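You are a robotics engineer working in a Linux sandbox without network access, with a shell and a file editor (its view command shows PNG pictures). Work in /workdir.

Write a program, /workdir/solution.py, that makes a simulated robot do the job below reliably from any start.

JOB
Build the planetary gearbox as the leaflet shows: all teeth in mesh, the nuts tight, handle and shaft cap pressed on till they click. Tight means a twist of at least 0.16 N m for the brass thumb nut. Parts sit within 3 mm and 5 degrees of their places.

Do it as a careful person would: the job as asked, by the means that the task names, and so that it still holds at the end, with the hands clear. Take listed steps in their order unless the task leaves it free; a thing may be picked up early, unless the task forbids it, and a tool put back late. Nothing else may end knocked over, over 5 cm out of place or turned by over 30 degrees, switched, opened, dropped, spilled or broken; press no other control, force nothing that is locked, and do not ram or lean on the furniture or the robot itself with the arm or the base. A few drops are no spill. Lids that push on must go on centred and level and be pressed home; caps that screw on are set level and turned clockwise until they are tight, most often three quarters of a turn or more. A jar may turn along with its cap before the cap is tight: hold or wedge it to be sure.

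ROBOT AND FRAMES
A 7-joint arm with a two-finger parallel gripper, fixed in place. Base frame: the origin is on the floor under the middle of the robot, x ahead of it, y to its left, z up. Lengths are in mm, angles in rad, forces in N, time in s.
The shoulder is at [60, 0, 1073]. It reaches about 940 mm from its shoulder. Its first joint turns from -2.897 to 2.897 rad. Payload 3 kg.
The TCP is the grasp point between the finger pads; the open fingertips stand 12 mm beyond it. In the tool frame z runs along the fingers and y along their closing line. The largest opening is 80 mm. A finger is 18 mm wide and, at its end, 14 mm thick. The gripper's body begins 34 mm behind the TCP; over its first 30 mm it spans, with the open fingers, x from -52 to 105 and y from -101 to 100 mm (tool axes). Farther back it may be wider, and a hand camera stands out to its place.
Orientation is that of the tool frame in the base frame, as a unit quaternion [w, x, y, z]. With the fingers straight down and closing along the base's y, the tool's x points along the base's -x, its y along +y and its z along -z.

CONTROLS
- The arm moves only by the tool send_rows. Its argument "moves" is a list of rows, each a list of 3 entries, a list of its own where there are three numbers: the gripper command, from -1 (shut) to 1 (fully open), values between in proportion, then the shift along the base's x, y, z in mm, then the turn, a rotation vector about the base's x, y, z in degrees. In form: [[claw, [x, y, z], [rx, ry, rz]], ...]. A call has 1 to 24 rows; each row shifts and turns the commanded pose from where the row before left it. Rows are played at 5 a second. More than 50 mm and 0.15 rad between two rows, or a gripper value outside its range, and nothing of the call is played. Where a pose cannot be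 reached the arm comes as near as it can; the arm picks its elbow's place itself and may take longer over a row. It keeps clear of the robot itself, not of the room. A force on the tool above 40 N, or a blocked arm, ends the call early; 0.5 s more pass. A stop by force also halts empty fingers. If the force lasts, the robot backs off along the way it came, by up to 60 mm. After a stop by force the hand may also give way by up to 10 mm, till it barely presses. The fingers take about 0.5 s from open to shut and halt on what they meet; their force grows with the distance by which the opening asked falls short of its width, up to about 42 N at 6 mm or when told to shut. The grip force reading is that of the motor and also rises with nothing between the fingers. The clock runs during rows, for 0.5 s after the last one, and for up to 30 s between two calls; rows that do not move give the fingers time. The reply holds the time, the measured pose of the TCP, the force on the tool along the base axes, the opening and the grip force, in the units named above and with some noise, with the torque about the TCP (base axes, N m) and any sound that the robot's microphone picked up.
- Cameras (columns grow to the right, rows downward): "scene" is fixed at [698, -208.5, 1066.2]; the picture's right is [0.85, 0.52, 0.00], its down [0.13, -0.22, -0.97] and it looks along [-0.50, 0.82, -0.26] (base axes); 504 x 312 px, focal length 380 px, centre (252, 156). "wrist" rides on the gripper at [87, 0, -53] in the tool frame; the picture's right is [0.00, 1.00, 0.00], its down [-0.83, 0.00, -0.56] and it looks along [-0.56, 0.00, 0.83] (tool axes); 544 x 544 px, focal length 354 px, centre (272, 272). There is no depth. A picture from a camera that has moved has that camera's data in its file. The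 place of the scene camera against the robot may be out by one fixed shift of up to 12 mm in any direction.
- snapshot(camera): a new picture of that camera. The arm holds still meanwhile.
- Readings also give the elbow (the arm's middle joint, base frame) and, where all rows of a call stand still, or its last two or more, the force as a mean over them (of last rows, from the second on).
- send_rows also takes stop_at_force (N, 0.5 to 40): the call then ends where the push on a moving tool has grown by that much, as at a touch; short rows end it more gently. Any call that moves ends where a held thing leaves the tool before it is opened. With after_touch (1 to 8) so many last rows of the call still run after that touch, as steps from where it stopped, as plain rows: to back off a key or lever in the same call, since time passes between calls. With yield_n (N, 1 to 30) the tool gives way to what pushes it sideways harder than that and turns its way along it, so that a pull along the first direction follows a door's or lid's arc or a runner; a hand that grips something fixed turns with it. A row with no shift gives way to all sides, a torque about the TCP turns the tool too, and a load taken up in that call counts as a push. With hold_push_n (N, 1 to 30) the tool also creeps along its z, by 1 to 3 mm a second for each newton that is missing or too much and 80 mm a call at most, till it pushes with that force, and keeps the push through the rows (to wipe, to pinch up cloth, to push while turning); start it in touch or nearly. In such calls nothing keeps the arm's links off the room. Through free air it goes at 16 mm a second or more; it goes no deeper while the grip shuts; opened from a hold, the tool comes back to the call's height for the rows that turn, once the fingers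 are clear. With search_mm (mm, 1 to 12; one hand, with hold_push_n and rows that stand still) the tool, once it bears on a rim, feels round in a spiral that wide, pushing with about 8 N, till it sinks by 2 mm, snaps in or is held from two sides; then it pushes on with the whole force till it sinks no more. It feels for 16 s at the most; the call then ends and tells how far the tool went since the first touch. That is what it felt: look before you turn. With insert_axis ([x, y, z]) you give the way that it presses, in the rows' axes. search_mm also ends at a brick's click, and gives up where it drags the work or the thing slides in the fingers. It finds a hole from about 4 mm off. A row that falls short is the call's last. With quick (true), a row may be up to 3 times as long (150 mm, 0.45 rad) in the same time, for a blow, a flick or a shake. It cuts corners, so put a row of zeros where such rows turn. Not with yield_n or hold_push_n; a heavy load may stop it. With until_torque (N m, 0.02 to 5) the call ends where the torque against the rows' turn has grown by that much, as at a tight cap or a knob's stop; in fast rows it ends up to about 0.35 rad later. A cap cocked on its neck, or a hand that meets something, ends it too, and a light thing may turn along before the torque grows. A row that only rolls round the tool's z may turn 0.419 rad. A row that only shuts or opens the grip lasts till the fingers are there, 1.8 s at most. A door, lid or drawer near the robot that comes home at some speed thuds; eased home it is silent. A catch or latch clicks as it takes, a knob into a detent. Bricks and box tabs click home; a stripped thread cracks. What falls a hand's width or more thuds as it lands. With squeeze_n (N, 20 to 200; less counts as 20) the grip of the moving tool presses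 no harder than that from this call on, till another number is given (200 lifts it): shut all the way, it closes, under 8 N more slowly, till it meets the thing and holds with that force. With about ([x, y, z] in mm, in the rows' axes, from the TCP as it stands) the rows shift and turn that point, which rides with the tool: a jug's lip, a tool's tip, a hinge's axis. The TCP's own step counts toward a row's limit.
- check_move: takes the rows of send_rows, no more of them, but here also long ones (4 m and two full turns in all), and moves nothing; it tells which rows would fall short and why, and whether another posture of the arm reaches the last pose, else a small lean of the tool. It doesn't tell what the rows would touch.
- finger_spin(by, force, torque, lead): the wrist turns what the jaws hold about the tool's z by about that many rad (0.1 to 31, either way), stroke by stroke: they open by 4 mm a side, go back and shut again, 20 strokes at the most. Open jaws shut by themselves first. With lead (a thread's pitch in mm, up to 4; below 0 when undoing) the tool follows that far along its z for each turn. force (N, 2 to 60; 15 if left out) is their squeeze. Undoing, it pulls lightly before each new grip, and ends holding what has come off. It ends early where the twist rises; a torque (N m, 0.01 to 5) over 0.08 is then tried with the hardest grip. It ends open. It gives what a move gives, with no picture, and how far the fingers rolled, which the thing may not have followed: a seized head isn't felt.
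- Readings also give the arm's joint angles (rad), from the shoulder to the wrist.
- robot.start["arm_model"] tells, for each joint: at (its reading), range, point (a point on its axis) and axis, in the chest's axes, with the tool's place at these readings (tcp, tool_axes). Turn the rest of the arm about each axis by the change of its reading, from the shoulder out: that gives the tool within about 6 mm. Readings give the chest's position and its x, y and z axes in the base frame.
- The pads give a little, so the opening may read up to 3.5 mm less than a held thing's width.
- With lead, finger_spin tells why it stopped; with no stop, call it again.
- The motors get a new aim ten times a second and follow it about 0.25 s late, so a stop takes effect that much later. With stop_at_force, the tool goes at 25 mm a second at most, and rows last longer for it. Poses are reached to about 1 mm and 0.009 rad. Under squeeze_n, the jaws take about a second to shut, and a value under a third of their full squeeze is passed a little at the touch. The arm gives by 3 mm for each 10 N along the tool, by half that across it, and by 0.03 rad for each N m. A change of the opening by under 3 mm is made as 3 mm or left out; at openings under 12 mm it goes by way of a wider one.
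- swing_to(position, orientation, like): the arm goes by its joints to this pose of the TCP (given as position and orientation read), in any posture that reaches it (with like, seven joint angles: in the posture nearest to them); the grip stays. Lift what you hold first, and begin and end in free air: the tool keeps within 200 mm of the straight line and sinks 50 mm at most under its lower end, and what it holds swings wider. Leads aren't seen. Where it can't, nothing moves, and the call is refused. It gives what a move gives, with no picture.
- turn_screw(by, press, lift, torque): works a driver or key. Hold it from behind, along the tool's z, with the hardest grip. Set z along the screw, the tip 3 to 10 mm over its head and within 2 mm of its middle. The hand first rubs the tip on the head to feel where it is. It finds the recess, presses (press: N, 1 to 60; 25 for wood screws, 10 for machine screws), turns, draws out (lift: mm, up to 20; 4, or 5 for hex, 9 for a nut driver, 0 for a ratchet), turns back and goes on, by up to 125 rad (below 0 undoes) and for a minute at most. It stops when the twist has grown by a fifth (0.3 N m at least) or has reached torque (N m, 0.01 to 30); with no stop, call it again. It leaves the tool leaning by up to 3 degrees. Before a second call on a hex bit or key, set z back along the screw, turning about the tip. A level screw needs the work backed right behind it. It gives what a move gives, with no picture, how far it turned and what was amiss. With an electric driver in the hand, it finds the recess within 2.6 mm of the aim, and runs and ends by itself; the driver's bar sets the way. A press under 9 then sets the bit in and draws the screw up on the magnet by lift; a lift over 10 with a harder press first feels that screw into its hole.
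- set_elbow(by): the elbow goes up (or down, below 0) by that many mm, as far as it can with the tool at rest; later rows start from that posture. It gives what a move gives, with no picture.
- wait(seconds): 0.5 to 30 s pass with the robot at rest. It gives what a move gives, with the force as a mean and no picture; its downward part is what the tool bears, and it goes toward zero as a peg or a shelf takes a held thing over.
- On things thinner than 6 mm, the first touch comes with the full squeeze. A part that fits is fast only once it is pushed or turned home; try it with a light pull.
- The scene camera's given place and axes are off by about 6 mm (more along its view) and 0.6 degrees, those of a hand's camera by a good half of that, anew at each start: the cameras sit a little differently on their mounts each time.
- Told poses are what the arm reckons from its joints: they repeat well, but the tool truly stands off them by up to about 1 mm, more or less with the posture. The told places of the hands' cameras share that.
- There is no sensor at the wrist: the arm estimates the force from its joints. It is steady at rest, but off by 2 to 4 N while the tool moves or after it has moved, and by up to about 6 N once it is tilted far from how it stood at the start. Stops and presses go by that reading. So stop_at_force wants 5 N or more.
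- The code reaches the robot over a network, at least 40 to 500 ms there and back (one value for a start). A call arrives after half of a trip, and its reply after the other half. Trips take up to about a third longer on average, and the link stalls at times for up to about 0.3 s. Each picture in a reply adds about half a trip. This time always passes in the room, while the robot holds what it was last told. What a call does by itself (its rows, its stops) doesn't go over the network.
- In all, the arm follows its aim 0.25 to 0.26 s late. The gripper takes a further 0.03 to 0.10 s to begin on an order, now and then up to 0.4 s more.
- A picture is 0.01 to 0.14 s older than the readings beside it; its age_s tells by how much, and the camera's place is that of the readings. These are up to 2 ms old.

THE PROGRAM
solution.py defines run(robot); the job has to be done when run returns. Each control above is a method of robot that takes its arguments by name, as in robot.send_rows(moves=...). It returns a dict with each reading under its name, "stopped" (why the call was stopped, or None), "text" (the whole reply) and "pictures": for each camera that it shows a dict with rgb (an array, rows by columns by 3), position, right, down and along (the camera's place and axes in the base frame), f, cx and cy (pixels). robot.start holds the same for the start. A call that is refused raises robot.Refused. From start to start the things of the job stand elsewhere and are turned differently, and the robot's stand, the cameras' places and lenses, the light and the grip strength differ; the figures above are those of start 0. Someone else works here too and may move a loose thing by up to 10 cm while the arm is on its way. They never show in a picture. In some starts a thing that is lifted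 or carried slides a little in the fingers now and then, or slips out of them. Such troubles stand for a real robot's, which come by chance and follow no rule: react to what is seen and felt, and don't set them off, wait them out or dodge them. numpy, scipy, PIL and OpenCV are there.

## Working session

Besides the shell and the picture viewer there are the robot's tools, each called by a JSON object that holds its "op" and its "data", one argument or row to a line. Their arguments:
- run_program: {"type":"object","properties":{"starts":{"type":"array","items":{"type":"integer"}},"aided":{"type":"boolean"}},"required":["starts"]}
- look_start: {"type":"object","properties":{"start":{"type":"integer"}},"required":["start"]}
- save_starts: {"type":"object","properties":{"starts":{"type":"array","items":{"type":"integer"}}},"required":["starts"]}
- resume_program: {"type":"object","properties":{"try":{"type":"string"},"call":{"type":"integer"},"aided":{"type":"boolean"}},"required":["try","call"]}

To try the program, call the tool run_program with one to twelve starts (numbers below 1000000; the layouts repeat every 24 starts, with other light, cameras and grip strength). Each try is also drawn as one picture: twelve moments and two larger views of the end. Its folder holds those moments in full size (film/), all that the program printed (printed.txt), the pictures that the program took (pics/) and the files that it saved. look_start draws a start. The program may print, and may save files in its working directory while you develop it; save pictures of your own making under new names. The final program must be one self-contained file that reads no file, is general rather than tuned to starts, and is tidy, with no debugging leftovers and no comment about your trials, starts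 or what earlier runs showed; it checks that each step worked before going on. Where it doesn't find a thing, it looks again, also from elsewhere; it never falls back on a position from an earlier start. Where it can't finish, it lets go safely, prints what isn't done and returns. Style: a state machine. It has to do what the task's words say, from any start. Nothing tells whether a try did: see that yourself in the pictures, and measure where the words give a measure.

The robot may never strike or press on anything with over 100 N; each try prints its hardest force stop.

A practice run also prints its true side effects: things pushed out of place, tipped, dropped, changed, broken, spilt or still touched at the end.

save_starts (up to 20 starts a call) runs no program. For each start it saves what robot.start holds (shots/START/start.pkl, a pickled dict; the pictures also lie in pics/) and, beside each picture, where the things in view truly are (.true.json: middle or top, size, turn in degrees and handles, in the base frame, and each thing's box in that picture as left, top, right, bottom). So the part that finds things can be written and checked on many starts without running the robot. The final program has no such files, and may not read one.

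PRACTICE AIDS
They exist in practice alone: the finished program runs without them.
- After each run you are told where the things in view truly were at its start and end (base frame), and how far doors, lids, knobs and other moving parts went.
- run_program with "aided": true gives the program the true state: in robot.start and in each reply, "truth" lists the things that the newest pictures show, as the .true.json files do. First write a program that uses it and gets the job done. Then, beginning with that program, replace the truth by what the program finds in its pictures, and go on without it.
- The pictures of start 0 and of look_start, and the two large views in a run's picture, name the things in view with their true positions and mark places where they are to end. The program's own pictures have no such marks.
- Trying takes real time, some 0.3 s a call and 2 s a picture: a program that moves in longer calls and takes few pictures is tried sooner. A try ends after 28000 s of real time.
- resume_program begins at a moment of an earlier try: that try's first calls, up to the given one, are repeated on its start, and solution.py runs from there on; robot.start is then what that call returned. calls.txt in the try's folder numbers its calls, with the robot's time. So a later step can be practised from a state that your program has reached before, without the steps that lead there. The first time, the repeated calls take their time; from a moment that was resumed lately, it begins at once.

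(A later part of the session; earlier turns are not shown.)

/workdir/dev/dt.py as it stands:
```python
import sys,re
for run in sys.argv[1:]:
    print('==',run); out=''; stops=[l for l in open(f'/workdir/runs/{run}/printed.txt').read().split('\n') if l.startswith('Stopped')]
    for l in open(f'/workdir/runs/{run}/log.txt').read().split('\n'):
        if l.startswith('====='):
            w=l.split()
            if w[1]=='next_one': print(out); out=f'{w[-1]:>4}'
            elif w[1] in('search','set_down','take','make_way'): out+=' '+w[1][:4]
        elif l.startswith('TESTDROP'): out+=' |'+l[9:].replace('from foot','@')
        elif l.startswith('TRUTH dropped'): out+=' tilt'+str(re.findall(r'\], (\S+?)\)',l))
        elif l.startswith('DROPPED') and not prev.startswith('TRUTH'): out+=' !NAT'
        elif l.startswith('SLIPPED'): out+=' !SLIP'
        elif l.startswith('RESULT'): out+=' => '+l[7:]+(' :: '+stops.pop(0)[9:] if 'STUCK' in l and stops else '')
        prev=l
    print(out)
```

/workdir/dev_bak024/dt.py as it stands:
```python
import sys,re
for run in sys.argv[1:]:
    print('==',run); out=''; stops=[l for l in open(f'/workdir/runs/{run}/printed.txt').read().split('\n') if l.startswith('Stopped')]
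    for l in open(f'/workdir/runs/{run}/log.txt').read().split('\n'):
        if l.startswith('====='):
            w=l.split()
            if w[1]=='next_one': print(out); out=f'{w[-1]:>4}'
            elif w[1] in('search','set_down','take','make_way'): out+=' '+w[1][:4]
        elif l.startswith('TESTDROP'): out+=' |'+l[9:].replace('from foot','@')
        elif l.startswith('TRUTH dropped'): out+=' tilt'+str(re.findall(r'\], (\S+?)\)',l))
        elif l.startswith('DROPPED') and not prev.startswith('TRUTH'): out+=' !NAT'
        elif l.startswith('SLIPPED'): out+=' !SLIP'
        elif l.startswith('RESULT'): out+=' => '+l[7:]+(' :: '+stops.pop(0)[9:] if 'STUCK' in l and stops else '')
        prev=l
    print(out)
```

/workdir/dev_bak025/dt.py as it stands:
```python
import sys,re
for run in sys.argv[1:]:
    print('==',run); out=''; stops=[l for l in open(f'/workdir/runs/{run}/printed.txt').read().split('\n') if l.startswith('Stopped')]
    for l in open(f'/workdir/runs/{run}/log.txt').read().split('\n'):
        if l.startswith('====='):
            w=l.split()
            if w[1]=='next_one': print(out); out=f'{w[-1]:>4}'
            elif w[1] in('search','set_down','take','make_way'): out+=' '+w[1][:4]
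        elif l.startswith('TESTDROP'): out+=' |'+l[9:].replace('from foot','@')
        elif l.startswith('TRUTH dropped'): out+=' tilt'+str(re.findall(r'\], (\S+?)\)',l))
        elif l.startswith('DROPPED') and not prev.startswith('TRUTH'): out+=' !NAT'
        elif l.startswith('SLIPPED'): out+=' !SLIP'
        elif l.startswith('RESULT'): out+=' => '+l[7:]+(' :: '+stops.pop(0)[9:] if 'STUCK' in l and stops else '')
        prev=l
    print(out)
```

{"op": "run_program", "data": {
  "starts": [48,49,99,101,102,104,106,107],
  "aided": true
}}

```text
start 48: the program ran to its end; ended at 1498 s after 739 calls; force stops 0; side effects: none; picture: runs/027_start48/film.png
truly, at the start (base frame, mm): gearbox foot middle [340.0, 584.0, 783.0], turned -47.0 degrees; thrust collar middle [166.0, 706.0, 752.0], turned 135.0 degrees; planet carrier middle [249.0, 755.0, 760.0], turned -18.0 degrees; ring gear middle [111.0, 844.0, 755.0], turned -43.0 degrees; planet bearing middle [-4.0, 785.0, 755.0], turned -43.0 degrees; planet gear middle [-84.0, 781.0, 756.0], turned -99.0 degrees; planet bearing middle [36.0, 747.0, 755.0], turned -43.0 degrees; planet gear middle [23.0, 661.0, 760.0], turned 8.0 degrees; planet bearing middle [76.0, 710.0, 755.0], turned -43.0 degrees; planet gear middle [73.0, 593.0, 760.0], turned 55.0 degrees; sun gear middle [497.0, 483.0, 773.0], turned -101.0 degrees; gearbox bridge middle [581.0, 397.0, 758.0], turned -45.0 degrees; spacer sleeve middle [374.0, 325.0, 755.0], turned -79.0 degrees; spacer sleeve middle [382.0, 375.0, 755.0], turned 143.0 degrees; spacer sleeve middle [473.0, 374.0, 755.0], turned -48.0 degrees; gearbox crank middle [509.0, 287.0, 760.0], turned -45.0 degrees
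truly, at the end (base frame, mm): gearbox foot middle [340.0, 584.0, 783.0], turned -47.0 degrees; thrust collar middle [270.0, 651.0, 751.0], turned -80.0 degrees; planet carrier middle [250.0, 756.0, 760.0], turned -14.0 degrees; ring gear middle [111.0, 844.0, 755.0], turned -43.0 degrees; planet bearing middle [76.0, 643.0, 751.0], turned -54.0 degrees; planet gear middle [-84.0, 782.0, 756.0], turned -99.0 degrees; planet bearing middle [211.0, 684.0, 751.0], turned -62.0 degrees; planet gear middle [112.0, 705.0, 760.0], turned 19.0 degrees; planet gear middle [236.0, 637.0, 752.0], turned 38.0 degrees; sun gear middle [556.0, 453.0, 773.0], turned -123.0 degrees; gearbox bridge middle [345.0, 392.0, 754.0], turned -95.0 degrees; spacer sleeve middle [436.0, 356.0, 755.0], turned -85.0 degrees; spacer sleeve middle [290.0, 441.0, 747.0], turned 143.0 degrees; spacer sleeve middle [473.0, 373.0, 755.0], turned -49.0 degrees; gearbox crank middle [509.0, 287.0, 760.0], turned 33.0 degrees; brass thumb nut middle [435.0, 404.0, 754.0], turned 124.0 degrees
Stopped: the hand cannot get at the collar
Stopped: the hand cannot get at the handle
Stopped: the arm does not get where it should
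Stopped: the arm does not get where it should
Stopped: the arm does not get where it should
Stopped: the arm does not get where it should
Stopped: the arm does not get where it should
Not fitted: ring.

start 49: the program ran to its end; ended at 1958 s after 1063 calls; force stops 1, the hardest at 40 N; side effects: none; picture: runs/027_start49/film.png
truly, at the start (base frame, mm): gearbox foot middle [411.0, 503.0, 783.0], turned 132.0 degrees; thrust collar middle [234.0, 615.0, 752.0], turned -61.0 degrees; planet carrier middle [300.0, 723.0, 766.0], turned 140.0 degrees; ring gear middle [183.0, 781.0, 755.0], turned -40.0 degrees; planet gear middle [14.0, 666.0, 760.0], turned -46.0 degrees; planet gear middle [91.0, 615.0, 760.0], turned -40.0 degrees; planet bearing middle [156.0, 645.0, 755.0], turned -40.0 degrees; planet gear middle [170.0, 508.0, 760.0], turned 8.0 degrees; sun gear middle [596.0, 468.0, 773.0], turned -92.0 degrees; gearbox bridge middle [661.0, 333.0, 758.0], turned -45.0 degrees; spacer sleeve middle [515.0, 433.0, 755.0], turned -32.0 degrees; spacer sleeve middle [444.0, 341.0, 755.0], turned -45.0 degrees; spacer sleeve middle [476.0, 296.0, 755.0], turned -17.0 degrees; gearbox crank middle [588.0, 224.0, 760.0], turned -45.0 degrees; brass thumb nut middle [398.0, 288.0, 754.0], turned -172.0 degrees; brass thumb nut middle [460.0, 261.0, 754.0], turned -45.0 degrees
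truly, at the end (base frame, mm): gearbox foot middle [411.0, 503.0, 783.0], turned 132.0 degrees; thrust collar middle [237.0, 617.0, 752.0], turned -117.0 degrees; planet carrier middle [286.0, 679.0, 760.0], turned 163.0 degrees; ring gear middle [192.0, 769.0, 755.0], turned -108.0 degrees; planet bearing middle [325.0, 601.0, 751.0], turned -2.0 degrees; planet gear middle [190.0, 628.0, 760.0], turned -82.0 degrees; planet bearing middle [297.0, 573.0, 743.0], turned -98.0 degrees; planet gear middle [39.0, 635.0, 760.0], turned -44.0 degrees; planet bearing middle [136.0, 562.0, 751.0], turned -82.0 degrees; planet gear middle [254.0, 550.0, 757.0], turned -41.0 degrees; sun gear middle [597.0, 468.0, 773.0], turned -79.0 degrees; gearbox bridge middle [638.0, 413.0, 752.0], turned 5.0 degrees; spacer sleeve middle [484.0, 438.0, 747.0], turned 13.0 degrees; spacer sleeve middle [589.0, 223.0, 755.0], turned -2.0 degrees; spacer sleeve middle [445.0, 485.0, 759.0], turned 45.0 degrees; gearbox crank middle [507.0, 190.0, 755.0], turned 24.0 degrees
Stopped: the hand cannot get at the handle
Not fitted: handle.

start 99: the program ran to its end; ended at 1531 s after 790 calls; force stops 0; side effects: none; picture: runs/027_start99/film.png
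truly, at the start (base frame, mm): gearbox foot middle [491.0, 598.0, 783.0], turned 53.0 degrees; thrust collar middle [248.0, 583.0, 752.0], turned 166.0 degrees; planet carrier middle [368.0, 705.0, 760.0], turned 122.0 degrees; ring gear middle [256.0, 844.0, 755.0], turned 145.0 degrees; planet gear middle [91.0, 747.0, 760.0], turned -19.0 degrees; planet gear middle [168.0, 677.0, 760.0], turned -45.0 degrees; planet bearing middle [235.0, 702.0, 755.0], turned -45.0 degrees; planet gear middle [221.0, 624.0, 760.0], turned -45.0 degrees; sun gear middle [675.0, 543.0, 773.0], turned 140.0 degrees; gearbox bridge middle [731.0, 402.0, 758.0], turned -41.0 degrees; spacer sleeve middle [552.0, 335.0, 755.0], turned -135.0 degrees; spacer sleeve middle [591.0, 459.0, 755.0], turned 74.0 degrees; spacer sleeve middle [497.0, 394.0, 755.0], turned 125.0 degrees; gearbox crank middle [668.0, 287.0, 760.0], turned -41.0 degrees; brass thumb nut middle [493.0, 310.0, 754.0], turned -149.0 degrees; brass thumb nut middle [565.0, 378.0, 754.0], turned -145.0 degrees
truly, at the end (base frame, mm): 
Stopped: the hand cannot get at the nut
Stopped: the hand cannot get at the crank
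Stopped: no carrier was found
Not fitted: bearing.

start 101: the program ran to its end; ended at 2088 s after 1072 calls; force stops 0; side effects: none; picture: runs/027_start101/film.png
truly, at the start (base frame, mm): gearbox foot middle [399.0, 561.0, 783.0], turned 144.0 degrees; thrust collar middle [210.0, 695.0, 752.0], turned -39.0 degrees; planet carrier middle [280.0, 732.0, 766.0], turned 135.0 degrees; ring gear middle [168.0, 800.0, 755.0], turned -45.0 degrees; planet gear middle [-23.0, 759.0, 752.0], turned 148.0 degrees; planet bearing middle [91.0, 706.0, 755.0], turned -45.0 degrees; planet gear middle [62.0, 642.0, 760.0], turned -45.0 degrees; planet bearing middle [130.0, 667.0, 755.0], turned -45.0 degrees; planet gear middle [96.0, 581.0, 760.0], turned 87.0 degrees; sun gear middle [576.0, 486.0, 773.0], turned 151.0 degrees; gearbox bridge middle [616.0, 362.0, 758.0], turned -45.0 degrees; spacer sleeve middle [436.0, 416.0, 755.0], turned 137.0 degrees; spacer sleeve middle [474.0, 208.0, 755.0], turned -87.0 degrees; spacer sleeve middle [512.0, 400.0, 755.0], turned 77.0 degrees; gearbox crank middle [545.0, 252.0, 760.0], turned -45.0 degrees; brass thumb nut middle [475.0, 265.0, 754.0], turned -52.0 degrees
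truly, at the end (base frame, mm): gearbox foot middle [399.0, 561.0, 783.0], turned 144.0 degrees; thrust collar middle [281.0, 655.0, 775.0], turned -48.0 degrees; planet carrier middle [385.0, 572.0, 764.0], turned 106.0 degrees; ring gear middle [165.0, 804.0, 755.0], turned -16.0 degrees; planet bearing middle [245.0, 550.0, 743.0], turned -79.0 degrees; planet gear middle [56.0, 693.0, 760.0], turned 123.0 degrees; planet bearing middle [285.0, 629.0, 743.0], turned -76.0 degrees; planet gear middle [278.0, 655.0, 760.0], turned -71.0 degrees; planet gear middle [159.0, 598.0, 760.0], turned 96.0 degrees; sun gear middle [509.0, 454.0, 773.0], turned 135.0 degrees; gearbox bridge middle [388.0, 364.0, 752.0], turned 2.0 degrees; spacer sleeve middle [436.0, 416.0, 755.0], turned 97.0 degrees; spacer sleeve middle [596.0, 376.0, 755.0], turned 99.0 degrees; gearbox crank middle [513.0, 383.0, 760.0], turned 32.0 degrees; brass thumb nut middle [226.0, 655.0, 754.0], turned 164.0 degrees; brass thumb nut middle [502.0, 323.0, 754.0], turned 44.0 degrees
Stopped: the hand cannot get at the crank
Stopped: the hand cannot get at the carrier
Stopped: no nut was found
Stopped: no collar was found
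Stopped: no cap was found
Not fitted: cap.

start 102: the program ran to its end; ended at 1657 s after 771 calls; force stops 0; side effects: none; picture: runs/027_start102/film.png
truly, at the start (base frame, mm): gearbox foot middle [366.0, 479.0, 783.0], turned -45.0 degrees; thrust collar middle [194.0, 537.0, 752.0], turned -116.0 degrees; planet carrier middle [243.0, 617.0, 760.0], turned 161.0 degrees; ring gear middle [142.0, 763.0, 755.0], turned 37.0 degrees; planet bearing middle [52.0, 674.0, 755.0], turned -45.0 degrees; planet gear middle [-11.0, 715.0, 752.0], turned 173.0 degrees; planet bearing middle [91.0, 635.0, 755.0], turned -45.0 degrees; planet gear middle [1.0, 585.0, 760.0], turned 119.0 degrees; planet bearing middle [129.0, 596.0, 755.0], turned -45.0 degrees; planet gear middle [102.0, 498.0, 760.0], turned 141.0 degrees; sun gear middle [526.0, 385.0, 773.0], turned 24.0 degrees; gearbox bridge middle [616.0, 291.0, 758.0], turned -45.0 degrees; spacer sleeve middle [420.0, 273.0, 755.0], turned -29.0 degrees; spacer sleeve middle [447.0, 355.0, 755.0], turned 116.0 degrees; spacer sleeve middle [434.0, 313.0, 755.0], turned 120.0 degrees; gearbox crank middle [544.0, 181.0, 760.0], turned -45.0 degrees
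truly, at the end (base frame, mm): gearbox foot middle [366.0, 479.0, 783.0], turned -45.0 degrees; thrust collar middle [160.0, 549.0, 752.0], turned -153.0 degrees; planet carrier middle [88.0, 543.0, 760.0], turned 179.0 degrees; ring gear middle [151.0, 746.0, 755.0], turned 136.0 degrees; planet bearing middle [17.0, 648.0, 751.0], turned -34.0 degrees; planet gear middle [10.0, 580.0, 760.0], turned 172.0 degrees; planet bearing middle [226.0, 502.0, 751.0], turned -136.0 degrees; planet gear middle [168.0, 613.0, 760.0], turned 112.0 degrees; planet bearing middle [143.0, 595.0, 757.0], turned -47.0 degrees; planet gear middle [224.0, 544.0, 760.0], turned 139.0 degrees; sun gear middle [534.0, 432.0, 773.0], turned 12.0 degrees; gearbox bridge middle [582.0, 367.0, 752.0], turned 4.0 degrees; spacer sleeve middle [417.0, 364.0, 747.0], turned 34.0 degrees; spacer sleeve middle [431.0, 407.0, 747.0], turned -136.0 degrees; spacer sleeve middle [486.0, 359.0, 755.0], turned 67.0 degrees; gearbox crank middle [337.0, 659.0, 760.0], turned 69.0 degrees
Not fitted: handle.

start 104: the program ran to its end; ended at 1644 s after 737 calls; force stops 0; side effects: none; picture: runs/027_start104/film.png
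truly, at the start (base frame, mm): gearbox foot middle [381.0, 433.0, 783.0], turned 120.0 degrees; planet carrier middle [283.0, 579.0, 760.0], turned -48.0 degrees; ring gear middle [203.0, 694.0, 755.0], turned -45.0 degrees; planet gear middle [32.0, 679.0, 752.0], turned -146.0 degrees; planet gear middle [74.0, 511.0, 760.0], turned -75.0 degrees; planet gear middle [183.0, 494.0, 760.0], turned 70.0 degrees; sun gear middle [578.0, 366.0, 773.0], turned -45.0 degrees; gearbox bridge middle [652.0, 255.0, 758.0], turned -45.0 degrees; spacer sleeve middle [466.0, 218.0, 755.0], turned 163.0 degrees; spacer sleeve middle [458.0, 299.0, 755.0], turned -54.0 degrees; spacer sleeve middle [561.0, 411.0, 755.0], turned -13.0 degrees; gearbox crank middle [586.0, 112.0, 760.0], turned -39.0 degrees; brass thumb nut middle [535.0, 305.0, 754.0], turned -85.0 degrees; brass thumb nut middle [432.0, 271.0, 754.0], turned 46.0 degrees; brass thumb nut middle [504.0, 153.0, 754.0], turned -173.0 degrees; crank handle middle [573.0, 199.0, 757.0], turned -131.0 degrees
truly, at the end (base frame, mm): gearbox foot middle [381.0, 433.0, 783.0], turned 120.0 degrees; planet carrier middle [335.0, 667.0, 760.0], turned -2.0 degrees; ring gear middle [204.0, 695.0, 755.0], turned -41.0 degrees; planet gear middle [69.0, 576.0, 760.0], turned 162.0 degrees; planet gear middle [213.0, 500.0, 767.0], turned -102.0 degrees; planet gear middle [181.0, 500.0, 760.0], turned 72.0 degrees; sun gear middle [610.0, 315.0, 773.0], turned -45.0 degrees; gearbox bridge middle [654.0, 256.0, 758.0], turned -52.0 degrees; spacer sleeve middle [596.0, 157.0, 755.0], turned 174.0 degrees; spacer sleeve middle [560.0, 411.0, 755.0], turned -13.0 degrees; gearbox crank middle [514.0, 230.0, 756.0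], turned 27.0 degrees; brass thumb nut middle [535.0, 305.0, 754.0], turned 178.0 degrees; brass thumb nut middle [490.0, 407.0, 746.0], turned 108.0 degrees; brass thumb nut middle [524.0, 395.0, 751.0], turned -68.0 degrees; crank handle middle [555.0, 362.0, 760.0], turned 79.0 degrees; shaft cap middle [580.0, 367.0, 754.0], turned -46.0 degrees
Not fitted: crank.

start 106: the program ran to its end; ended at 1821 s after 826 calls; force stops 0; side effects: gear bearing2 on the floor; picture: runs/027_start106/film.png
truly, at the start (base frame, mm): gearbox foot middle [343.0, 598.0, 783.0], turned -48.0 degrees; thrust collar middle [104.0, 597.0, 752.0], turned -81.0 degrees; planet carrier middle [269.0, 780.0, 760.0], turned -116.0 degrees; ring gear middle [141.0, 850.0, 755.0], turned -47.0 degrees; planet gear middle [-61.0, 791.0, 757.0], turned 166.0 degrees; planet bearing middle [61.0, 758.0, 755.0], turned -47.0 degrees; planet gear middle [75.0, 644.0, 760.0], turned 125.0 degrees; planet bearing middle [99.0, 718.0, 755.0], turned -47.0 degrees; planet gear middle [170.0, 718.0, 760.0], turned -72.0 degrees; sun gear middle [439.0, 493.0, 773.0], turned 61.0 degrees; gearbox bridge middle [581.0, 397.0, 758.0], turned -45.0 degrees; spacer sleeve middle [384.0, 419.0, 755.0], turned -45.0 degrees; spacer sleeve middle [352.0, 403.0, 755.0], turned -51.0 degrees; spacer sleeve middle [485.0, 213.0, 755.0], turned -3.0 degrees; gearbox crank middle [459.0, 315.0, 760.0], turned 147.0 degrees; brass thumb nut middle [323.0, 334.0, 754.0], turned 48.0 degrees
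truly, at the end (base frame, mm): 
Stopped: no bearing was found
Not fitted: handle.

start 107: the program ran to its end; ended at 1547 s after 791 calls; force stops 0; side effects: none; picture: runs/027_start107/film.png
truly, at the start (base frame, mm): gearbox foot middle [402.0, 586.0, 783.0], turned -57.0 degrees; thrust collar middle [208.0, 665.0, 752.0], turned -137.0 degrees; planet carrier middle [292.0, 719.0, 760.0], turned 150.0 degrees; ring gear middle [211.0, 842.0, 755.0], turned -46.0 degrees; planet bearing middle [94.0, 788.0, 755.0], turned -46.0 degrees; planet gear middle [10.0, 774.0, 758.0], turned -159.0 degrees; planet bearing middle [132.0, 749.0, 755.0], turned -46.0 degrees; planet gear middle [122.0, 671.0, 760.0], turned 19.0 degrees; planet bearing middle [170.0, 709.0, 755.0], turned -46.0 degrees; planet gear middle [173.0, 602.0, 760.0], turned 43.0 degrees; sun gear middle [563.0, 522.0, 773.0], turned 135.0 degrees; gearbox bridge middle [652.0, 397.0, 758.0], turned -45.0 degrees; spacer sleeve middle [521.0, 406.0, 755.0], turned 26.0 degrees; spacer sleeve middle [518.0, 469.0, 755.0], turned -30.0 degrees; spacer sleeve middle [487.0, 440.0, 755.0], turned 156.0 degrees; gearbox crank middle [559.0, 316.0, 760.0], turned -35.0 degrees
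truly, at the end (base frame, mm): gearbox foot middle [402.0, 586.0, 783.0], turned -57.0 degrees; thrust collar middle [451.0, 406.0, 752.0], turned 163.0 degrees; planet carrier middle [224.0, 631.0, 760.0], turned 165.0 degrees; ring gear middle [202.0, 847.0, 755.0], turned -3.0 degrees; planet bearing middle [93.0, 789.0, 755.0], turned -46.0 degrees; planet gear middle [6.0, 779.0, 756.0], turned 154.0 degrees; planet bearing middle [299.0, 617.0, 743.0], turned -47.0 degrees; planet gear middle [318.0, 640.0, 753.0], turned -2.0 degrees; planet bearing middle [122.0, 672.0, 751.0], turned -48.0 degrees; planet gear middle [280.0, 679.0, 760.0], turned 27.0 degrees; sun gear middle [508.0, 588.0, 756.0], turned 36.0 degrees; gearbox bridge middle [656.0, 377.0, 758.0], turned -116.0 degrees; spacer sleeve middle [534.0, 443.0, 755.0], turned 47.0 degrees; spacer sleeve middle [455.0, 496.0, 747.0], turned -173.0 degrees; spacer sleeve middle [477.0, 460.0, 755.0], turned 154.0 degrees; gearbox crank middle [607.0, 263.0, 760.0], turned 26.0 degrees
Stopped: the hand cannot get at the cap
Stopped: no nut was found
Stopped: the hand cannot get at the sun
Not fitted: planet.
```

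```bash
cd /workdir; python dev/dt.py $(for s in 48 49 99 101 102 104 106 107; do echo 027_start$s; done) | cut -c1-200
```

```text
== 027_start48

  34 take |crank @ 122 tilt['9'] sear take => ok crank setbacks 1
  64 take |bearing @ 143 tilt['0', '0', '0'] sear take => ok bearing setbacks 1
  97 take |planet @ 79 tilt['0', '0', '14', '0', '0', '0', '0'] sear take => ok planet setbacks 1
 127 take |bearing @ 81 tilt['0', '0', '0'] sear take => ok bearing setbacks 1
 159 take |planet @ 164 tilt['0', '0', '14', '0', '0', '0', '0'] sear take => ok planet setbacks 1
 189 take |sun @ 140 tilt['0'] sear take => ok sun setbacks 1
 219 take |cap @ 78 tilt[] sear take set_ sear take set_ take => ok cap setbacks 4
 294 take |collar @ 52 tilt['90'] sear make sear make sear make => STUCK collar :: the hand cannot get at the collar
 326 take |nut @ 75 tilt[] sear take => ok nut setbacks 1
 358 take set_ take |handle @ 182 tilt[] sear make sear sear sear sear make sear sear make => STUCK handle :: the hand cannot get at the handle
 536 take |nut @ 144 tilt[] sear take => ok nut setbacks 1
 568 take |sleeve @ 91 tilt['0', '90', '0'] sear take => ok sleeve setbacks 1
 600 take |nut @ 100 tilt[] sear take => ok nut setbacks 1
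 632 take |carrier @ 97 tilt['2'] sear take => ok carrier setbacks 1
 662 take |bridge @ 56 tilt['14'] sear take => ok bridge setbacks 1
 692 => STUCK planet :: the arm does not get where it should
 706 => STUCK cap :: the arm does not get where it should
 714 => STUCK sleeve :: the arm does not get where it should
 722 => STUCK nut :: the arm does not get where it should
 730 => STUCK ring :: the arm does not get where it should
 738
== 027_start49

  34 take |nut @ 157 tilt['0', '0', '0'] sear take => ok nut setbacks 1
  66 take |sun @ 139 tilt['0'] sear take => ok sun setbacks 1
  96 take |cap @ 82 tilt[] sear take => ok cap setbacks 1
 132 take |nut @ 119 tilt['180', '0'] sear take => ok nut setbacks 1
 164 take |bearing @ 142 tilt['90', '0', '0'] sear take => ok bearing setbacks 1
 197 take |cap @ 154 tilt[] sear take => ok cap setbacks 1
 232 take |sleeve @ 75 tilt['0', '0', '90'] sear take => ok sleeve setbacks 1
 264 take |crank @ 133 tilt['168'] sear take => ok crank setbacks 1
 296 take |nut @ 131 tilt['180', '0'] sear take => ok nut setbacks 1
 358 take |collar @ 130 tilt['0'] sear take => ok collar setbacks 1
 391 take |ring @ 192 tilt['1', '90'] sear take => ok ring setbacks 1
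 421 take |planet @ 230 tilt['0', '90', '20', '0', '0', '0'] sear take => ok planet setbacks 1
 451 take |bridge @ 142 tilt['2'] sear take => ok bridge setbacks 1
 481 take |carrier @ 94 tilt['11'] sear take => ok carrier setbacks 1
 511 take |planet @ 101 tilt['0', '90', '20', '0', '0', '0'] sear take => ok planet setbacks 1
 541 take |bearing @ 117 tilt['90', '0', '0'] sear take => ok bearing setbacks 3
 581 take |nut @ 107 tilt['180'] sear take => ok nut setbacks 2
 619 take |sleeve @ 58 tilt['0', '0', '90'] sear sear make sear take => ok sleeve setbacks 3
 665 take |planet @ 154 tilt['0', '90', '0', '0', '0', '0', '15'] sear take => ok planet setbacks 1
 695 sear take set_ take |handle @ 46 tilt[] sear sear sear sear sear sear make sear make sear make => STUCK handle :: the hand cannot get at the handle
1062
== 027_start99

  34 take |cap @ 122 tilt[] sear take set_ take => ok cap setbacks 2
  86 take |bridge @ 169 tilt['0'] sear take => ok bridge setbacks 1
 117 take |planet @ 347 tilt['0', '0', '0', '0', '0'] sear take => ok planet setbacks 1
 148 take |planet @ 155 tilt['0', '0', '0', '0', '0', '0'] sear take => ok planet setbacks 1
 178 sear take |sleeve @ 176 tilt['0', '0', '0'] sear take => ok sleeve setbacks 2
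 218 take |nut @ 139 tilt[] sear take => ok nut setbacks 1
 250 take |nut @ 74 tilt[] sear make sear make sear make => STUCK nut :: the hand cannot get at the nut
 282 take |ring @ 181 tilt[] sear take => ok ring setbacks 1
 314 take |planet @ 95 tilt[] sear take => ok planet setbacks 1
 344 take |crank @ 134 tilt[] sear make sear make sear make => STUCK crank :: the hand cannot get at the crank
 376 take |sleeve @ 82 tilt[] sear make sear take => ok sleeve setbacks 3 !NAT sear take => ok sleeve setbacks 5
 439 take |sun @ 106 tilt[] sear take => ok sun setbacks 1
 469 take |bearing @ 79 tilt[] sear take => ok bearing setbacks 1
 501 take |handle @ 204 tilt[] sear take set_ sear take set_ take => ok handle setbacks 4
 578 take |collar @ 97 tilt[] sear take => ok collar setbacks 1
 610 take |carrier @ 108 tilt[] sear => STUCK carrier :: no carrier was found
 682 take |cap @ 158 tilt[] sear take set_ sear take set_ take => ok cap setbacks 4
 756 take |bearing @ 196 tilt[] sear take => ok bearing setbacks 1
 789
== 027_start101

  34 take |ring @ 247 tilt['5', '0', '0'] sear take => ok ring setbacks 1
  64 take |planet @ 206 tilt['0', '0', '0', '0', '0', '0', '0'] sear take => ok planet setbacks 1
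  94 take |crank @ 213 tilt['0'] sear make sear make sear make => STUCK crank :: the hand cannot get at the crank
 126 take |sun @ 108 tilt['0'] sear take => ok sun setbacks 1
 156 take set_ take |handle @ 105 tilt[] sear take set_ sear take set_ take => ok handle setbacks 5
 246 take |nut @ 74 tilt['0', '0', '0'] sear sear take => ok nut setbacks 2
 286 take |bearing @ 86 tilt['0', '0', '0'] sear take => ok bearing setbacks 1
 318 take |sleeve @ 227 tilt['0', '180'] sear take => ok sleeve setbacks 1
 350 take |nut @ 256 tilt['0'] sear take => ok nut setbacks 1
 382 take |bearing @ 120 tilt['0', '0', '0'] sear take => ok bearing setbacks 1
 414 take |carrier @ 100 tilt['9'] sear take => ok carrier setbacks 1 !NAT sear make sear make sear make => STUCK carrier :: the hand cannot get at the carrier
 461 take |planet @ 324 tilt['0', '0', '0', '0', '0', '0'] sear take => ok planet setbacks 1
 491 take |sleeve @ 218 tilt['0', '90', '0'] sear take => ok sleeve setbacks 1
 524 take |planet @ 145 tilt['0', '0', '0', '0', '12', '0'] sear take => ok planet setbacks 1
 554 take |nut @ 158 tilt['180'] sear sear sear => STUCK nut :: no nut was found
 694 take |cap @ 117 tilt[] sear make sear take set_ take => ok cap setbacks 6
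 763 take |collar @ 114 tilt['0'] sear => STUCK collar :: no collar was found
 837 take |bridge @ 161 tilt['8'] sear take => ok bridge setbacks 1
 867 take |cap @ 166 tilt[] sear make sear make sear sear => STUCK cap :: no cap was found
1071
== 027_start102

  34 take |planet @ 192 tilt['0', '0', '0', '0', '0', '0', '0'] sear take => ok planet setbacks 1
  64 take |sun @ 104 tilt['0'] sear take => ok sun setbacks 1
  94 take |planet @ 195 tilt['0', '0', '0', '0', '0', '38', '0'] sear take => ok planet setbacks 1
 124 take |crank @ 134 tilt['0'] sear take => ok crank setbacks 1
 155 take |cap @ 163 tilt[] sear take => ok cap setbacks 1
 191 take |bridge @ 84 tilt['8'] sear take => ok bridge setbacks 1
 221 take |bearing @ 116 tilt['0', '0', '38'] sear take => ok bearing setbacks 1
 254 take |planet @ 167 tilt['0', '0', '0', '0', '0', '38', '0'] sear take => ok planet setbacks 1
 284 take |cap @ 109 tilt[] sear take => ok cap setbacks 1
 318 take |ring @ 80 tilt['29', '0', '0'] sear take => ok ring setbacks 1
 350 take |nut @ 105 tilt['0'] sear take => ok nut setbacks 1
 383 take |sleeve @ 94 tilt['0', '90', '180'] sear sear take => ok sleeve setbacks 2
 484 take |nut @ 245 tilt['0'] sear take !NAT sear take => ok nut setbacks 2
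 531 take |carrier @ 138 tilt['0'] sear take => ok carrier setbacks 1
 561 take |nut @ 92 tilt['0', '90'] sear take => ok nut setbacks 1
 593 take |collar @ 79 tilt['0'] sear take => ok collar setbacks 2
 627 take |nut @ 198 tilt['0', '90'] sear take => ok nut setbacks 2
 661 take |sleeve @ 132 tilt['90', '90', '180'] sear take => ok sleeve setbacks 2
 695 take |bearing @ 70 tilt['90', '37'] sear take => ok bearing setbacks 1
 733 take |handle @ 218 tilt[] sear take => ok handle setbacks 1
 770
== 027_start104

  34 take |nut @ 114 tilt['0', '0', '0'] sear take => ok nut setbacks 1
  66 take |planet @ 139 tilt['0', '0', '0', '0', '37', '0', '0'] sear take => ok planet setbacks 1
  97 take |sleeve @ 75 tilt['90', '0', '0'] sear take => ok sleeve setbacks 1
 130 take |cap @ 208 tilt['0'] sear take => ok cap setbacks 1
 166 take |bearing @ 106 tilt['0', '0'] sear take => ok bearing setbacks 1
 199 take |bridge @ 146 tilt['8', '0'] sear take => ok bridge setbacks 1
 230 take |sun @ 101 tilt['0'] sear take => ok sun setbacks 1
 260 take |nut @ 90 tilt['0', '0', '0'] sear take => ok nut setbacks 1
 292 take set_ take |handle @ 129 tilt['86'] sear take set_ take => ok handle setbacks 3
 360 take |carrier @ 101 tilt['8'] sear take => ok carrier setbacks 2
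 395 take |nut @ 115 tilt['0', '0', '0'] sear take => ok nut setbacks 1
 427 take |collar @ 109 tilt['0'] sear take => ok collar setbacks 1
 459 take |bearing @ 137 tilt['0'] sear take => ok bearing setbacks 2
 493 take |cap @ 81 tilt['0'] sear take => ok cap setbacks 2
 535 take |planet @ 236 tilt['0', '21', '26', '0'] sear take => ok planet setbacks 1
 566 take |sleeve @ 74 tilt['90'] sear take set_ take => ok sleeve setbacks 2
 611 take |planet @ 144 tilt['0', '14', '26', '0'] sear take => ok planet setbacks 1
 642 take |nut @ 140 tilt['0', '0', '153'] sear take => ok nut setbacks 1
 675 take |ring @ 146 tilt['3', '0'] sear take => ok ring setbacks 1
 705 take |crank @ 121 tilt['168'] sear take => ok crank setbacks 1
 736
== 027_start106

  34 take |collar @ 151 tilt['0'] sear take => ok collar setbacks 1
  66 take |nut @ 117 tilt['0'] sear take => ok nut setbacks 1
  98 take |crank @ 124 tilt['2'] sear take => ok crank setbacks 1
 128 take |carrier @ 118 tilt['6'] sear take => ok carrier setbacks 1
 158 take |bridge @ 160 tilt['26'] sear take => ok bridge setbacks 1
 189 take |ring @ 166 tilt['5', '0', '0', '0'] sear take => ok ring setbacks 1
 219 take |cap @ 136 tilt[] sear take => ok cap setbacks 1
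 255 take |planet @ 80 tilt[] sear take => ok planet setbacks 1
 285 take |nut @ 108 tilt[] sear take => ok nut setbacks 1
 317 take |nut @ 198 tilt[] sear take !NAT sear take => ok nut setbacks 2 !NAT sear sear take set_ !NAT sear take set_ sear take set_ take => ok nut setbacks 10
 437 take |sleeve @ 26 tilt[] sear take => ok sleeve setbacks 1
 469 take |planet @ 133 tilt[] sear take => ok planet setbacks 1
 499 take |planet @ 107 tilt[] sear take => ok planet setbacks 1
 529 take |bearing @ 78 tilt[] sear => STUCK bearing :: no bearing was found
 602 take |sleeve @ 118 tilt[] sear take => ok sleeve setbacks 1
 634 take |nut @ 191 tilt[] sear take set_ take => ok nut setbacks 2
 679 take |sun @ 123 tilt[] sear take => ok sun setbacks 1
 709 take |cap @ 228 tilt[] sear take => ok cap setbacks 1
 743 sear take set_ sear take |handle @ 203 tilt[] sear sear take => ok handle setbacks 5
 825
== 027_start107

  34 take |sleeve @ 146 tilt['0', '0', '0'] sear take => ok sleeve setbacks 1
  66 take |ring @ 152 tilt['2', '0', '0', '0'] sear take => ok ring setbacks 1
  96 take |cap @ 158 tilt[] sear make sear make sear make => STUCK cap :: the hand cannot get at the cap
 131 take |collar @ 144 tilt['0'] sear take => ok collar setbacks 1
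 163 take |bearing @ 199 tilt['0', '0', '0'] sear take => ok bearing setbacks 1
 195 take |nut @ 161 tilt[] sear take => ok nut setbacks 1
 227 take |planet @ 172 tilt['0', '0', '18', '0', '0', '0', '0'] sear take => ok planet setbacks 1
 257 take |sleeve @ 71 tilt['0', '90', '0'] sear take => ok sleeve setbacks 1
 289 take |nut @ 133 tilt[] sear take => ok nut setbacks 1
 321 take |planet @ 184 tilt['0', '0', '18', '0', '43', '0', '0'] sear take => ok planet setbacks 1
 352 take |bearing @ 70 tilt['0', '0', '0'] sear take => ok bearing setbacks 1
 384 take |nut @ 89 tilt[] sear => STUCK nut :: no nut was found
 458 take |carrier @ 78 tilt['4'] sear take => ok carrier setbacks 3
 497 take |crank @ 194 tilt['6'] sear take => ok crank setbacks 1
 527 take |handle @ 157 tilt[] sear take set_ sear take set_ take => ok handle setbacks 4
 603 take |sun @ 98 tilt['109'] sear make sear sear make sear make => STUCK sun :: the hand cannot get at the sun
 729 take |bridge @ 145 tilt['9'] sear take => ok bridge setbacks 1
 759 take |planet @ 137 tilt['0', '0', '18', '0', '175', '0', '0'] sear take => ok planet setbacks 1
 790
```

```bash
cd /workdir; python dev/lg.py 027_start48 680 715 -v | cut -c1-330 | tail -48; grep -h "force on the tool\|above 40" runs/027_start49/log.txt | grep -v "as much as was asked" | cut -c1-400
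```

```text
{} t1430.2 p[111.0, 704.0, 808.8] F[-0.7, 1.2, 0.2] gap33.2 q7 2.07 out of reach, approached as far as the arm can: row 2 (row 2: the arm would meet the robot's body; short by 0.0 mm and 0.07 rad)
{'stop_at_force': 8} t1431.1 p[111.0, 704.0, 808.9] F[-0.8, 1.2, 0.2] gap33.2 q7 2.07 out of reach, approached as far as the arm can: row 1 (row 1: joint 7 at its end (1 is at the shoulder); short by 4.0 mm and 0.05 rad)
SETBACK the fingers meet something on their way to it
{} t1432.7 p[111.0, 704.0, 818.5] F[-1.1, 1.2, -0.5] gap33.2 q7 2.07 out of reach, approached as far as the arm can: row 1 (row 1: the arm would meet the robot's body; short by 10.0 mm and 0.0 rad)
===== choose planet 1432.7 call 698
PLAN planet 13 ((9.7), array([794.68, 100.61, 774.26, 12. , -4.28, -5.58]))
PLAN planet 13 ((9.0), array([662.5 , 74.86, 769.39, 68.59, -14.05, 5.27]))
PLAN planet 13 ((1.0), array([706.48, 85.81, 774.86, 38.5 , -0.03, -0.13]))
===== approach planet 1432.7 call 698
{} t1438.7 p[111.0, 704.0, 818.6] F[-0.9, 1.4, -0.4] gap54.2 q7 2.07 out of reach, approached as far as the arm can: row 2 (row 2: joint 7 at its end (1 is at the shoulder); short by 0.0 mm and 0.12 rad)
{} t1439.7 p[110.8, 704.0, 824.6] F[-1.1, 1.6, -0.8] gap54.2 q7 2.07 out of reach, approached as far as the arm can: row 2 (row 2: the arm would meet the robot's body; short by 7.0 mm and 0.0 rad)
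{} t1440.6 p[110.8, 704.0, 824.5] F[-0.8, 1.6, -0.7] gap54.2 q7 2.07 out of reach, approached as far as the arm can: row 1 (row 1: joint 7 at its end (1 is at the shoulder); short by 0.0 mm and 0.12 rad)
{} t1441.5 p[110.7, 703.7, 827.6] F[-1.1, 1.2, -1.1] gap54.2 q7 2.07 out of reach, approached as far as the arm can: row 1 (row 1: the arm would meet the robot's body; short by 5.0 mm and 0.0 rad)
{} t1442.4 p[110.8, 703.8, 827.5] F[-1.1, 1.4, -1.0] gap54.2 q7 2.07 out of reach, approached as far as the arm can: row 1 (row 1: joint 7 at its end (1 is at the shoulder); short by 0.0 mm and 0.12 rad)
{} t1443.3 p[110.8, 703.8, 827.5] F[-1.1, 1.5, -0.9] gap54.2 q7 2.07 out of reach, approached as far as the arm can: row 1 (row 1: the arm would meet the robot's body; short by 7.0 mm and 0.0 rad)
===== withdraw planet 1443.3 call 704
TRUTH stuck planet [([250.0, 756.0, 760.0], 0), ([76.0, 643.0, 751.0], 0), ([-84.0, 782.0, 756.0], 14), ([211.0, 684.0, 751.0], 0), ([112.0, 705.0, 760.0], 0), ([236.0, 637.0, 752.0], 0)]
RESULT STUCK planet
{} t1444.4 p[110.8, 703.8, 827.5] F[-1.2, 1.3, -0.9] gap54.2 q7 2.07 out of reach, approached as far as the arm can: row 1 (row 1: the arm would meet the robot's body; short by 9.0 mm and 0.0 rad)
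===== next_one planet 1444.4 call 706
REAL 1798711916.06 390.22
===== choose cap 1444.4 call 706
PLAN cap 13 ((1.4), array([546.23, 51.58, 762.95, 59.76, 0. , -0. ]))
===== approach cap 1444.4 call 706
{} t1445.6 p[110.8, 703.8, 827.5] F[-1.4, 1.5, -0.9] gap51.2 q7 2.07 out of reach, approached as far as the arm can: row 1 (row 1: the arm would meet the robot's body; short by 26.0 mm and 0.10 rad)
{} t1446.4 p[110.8, 703.8, 827.5] F[-1.0, 1.3, -0.9] gap51.2 q7 2.07 out of reach, approached as far as the arm can: row 1 (row 1: the arm would meet the robot's body; short by 7.0 mm and 0.0 rad)
{} t1447.3 p[110.8, 703.8, 827.5] F[-1.2, 1.6, -0.8] gap51.2 q7 2.07 out of reach, approached as far as the arm can: row 1 (row 1: the arm would meet the robot's body; short by 26.0 mm and 0.10 rad)
{} t1448.2 p[110.8, 703.8, 827.5] F[-1.1, 1.6, -1.0] gap51.2 q7 2.07 out of reach, approached as far as the arm can: row 1 (row 1: the arm would meet the robot's body; short by 7.0 mm and 0.0 rad)
{} t1449.1 p[110.8, 703.8, 827.5] F[-1.2, 1.5, -0.8] gap51.2 q7 2.07 out of reach, approached as far as the arm can: row 1 (row 1: the arm would meet the robot's body; short by 26.0 mm and 0.10 rad)
{} t1450.0 p[110.8, 703.8, 827.5] F[-1.0, 1.5, -0.9] gap51.2 q7 2.07 out of reach, approached as far as the arm can: row 1 (row 1: the arm would meet the robot's body; short by 7.0 mm and 0.0 rad)
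===== withdraw cap 1450.0 call 712
TRUTH stuck cap []
RESULT STUCK cap
{} t1451.1 p[110.8, 703.8, 827.5] F[-1.2, 1.4, -0.8] gap51.2 q7 2.07 out of reach, approached as far as the arm can: row 1 (row 1: the arm would meet the robot's body; short by 9.0 mm and 0.0 rad)
===== next_one cap 1451.1 call 714
REAL 1798711922.40 390.69
===== choose sleeve 1451.1 call 714
PLAN sleeve 13 ((1.0), array([557.09, 42.25, 763.27, -41.26, -0.05, -0.09]))
PLAN sleeve 13 None
PLAN sleeve 7 None
PLAN sleeve 13 ((4.1), array([517.38, 43.47, 762.95, -0.1 , -0. , 0. ]))
===== approach sleeve 1451.1 call 714
{} t1455.4 p[110.8, 703.8, 827.5] F[-1.1, 1.5, -1.0] gap51.2 q7 2.07 out of reach, approached as far as the arm can: row 1 (row 1: the arm would meet the robot's body; short by 17.0 mm and 0.12 rad)
{} t1456.2 p[110.8, 703.8, 827.5] F[-1.1, 1.5, -0.8] gap51.2 q7 2.07 out of reach, approached as far as the arm can: row 1 (row 1: the arm would meet the robot's body; short by 7.0 mm and 0.0 rad)
{} t1457.4 p[110.8, 703.8, 827.5] F[-1.1, 1.7, -1.0] gap51.2 q7 2.07 out of reach, approached as far as the arm can: row 1 (row 1: the arm would meet the robot's body; short by 17.0 mm and 0.12 rad)
{} t1458.2 p[110.8, 703.8, 827.5] F[-1.2, 1.6, -1.0] gap51.2 q7 2.07 out of reach, approached as far as the arm can: row 1 (row 1: the arm would meet the robot's body; short by 7.0 mm and 0.0 rad)
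{} t1459.2 p[110.8, 703.8, 827.5] F[-1.1, 1.6, -0.9] gap51.2 q7 2.07 out of reach, approached as far as the arm can: row 1 (row 1: the arm would meet the robot's body; short by 17.0 mm and 0.12 rad)
{} t1460.1 p[110.8, 703.8, 827.5] F[-1.0, 1.6, -0.9] gap51.2 q7 2.07 out of reach, approached as far as the arm can: row 1 (row 1: the arm would meet the robot's body; short by 7.0 mm and 0.0 rad)
send_rows {} t480.5 p[535.9, 202.4, 776.2] F[0.3, 0.0, 0.8] T[0.17, -0.14, 0.0] gap15.1 q7 -0.01 stops so far: 1, the hardest at 40 N | stopped in row 15: the force on the tool passed its limit at 40 N (the readings are from after the stop); the commanded pose is now the measured one
```

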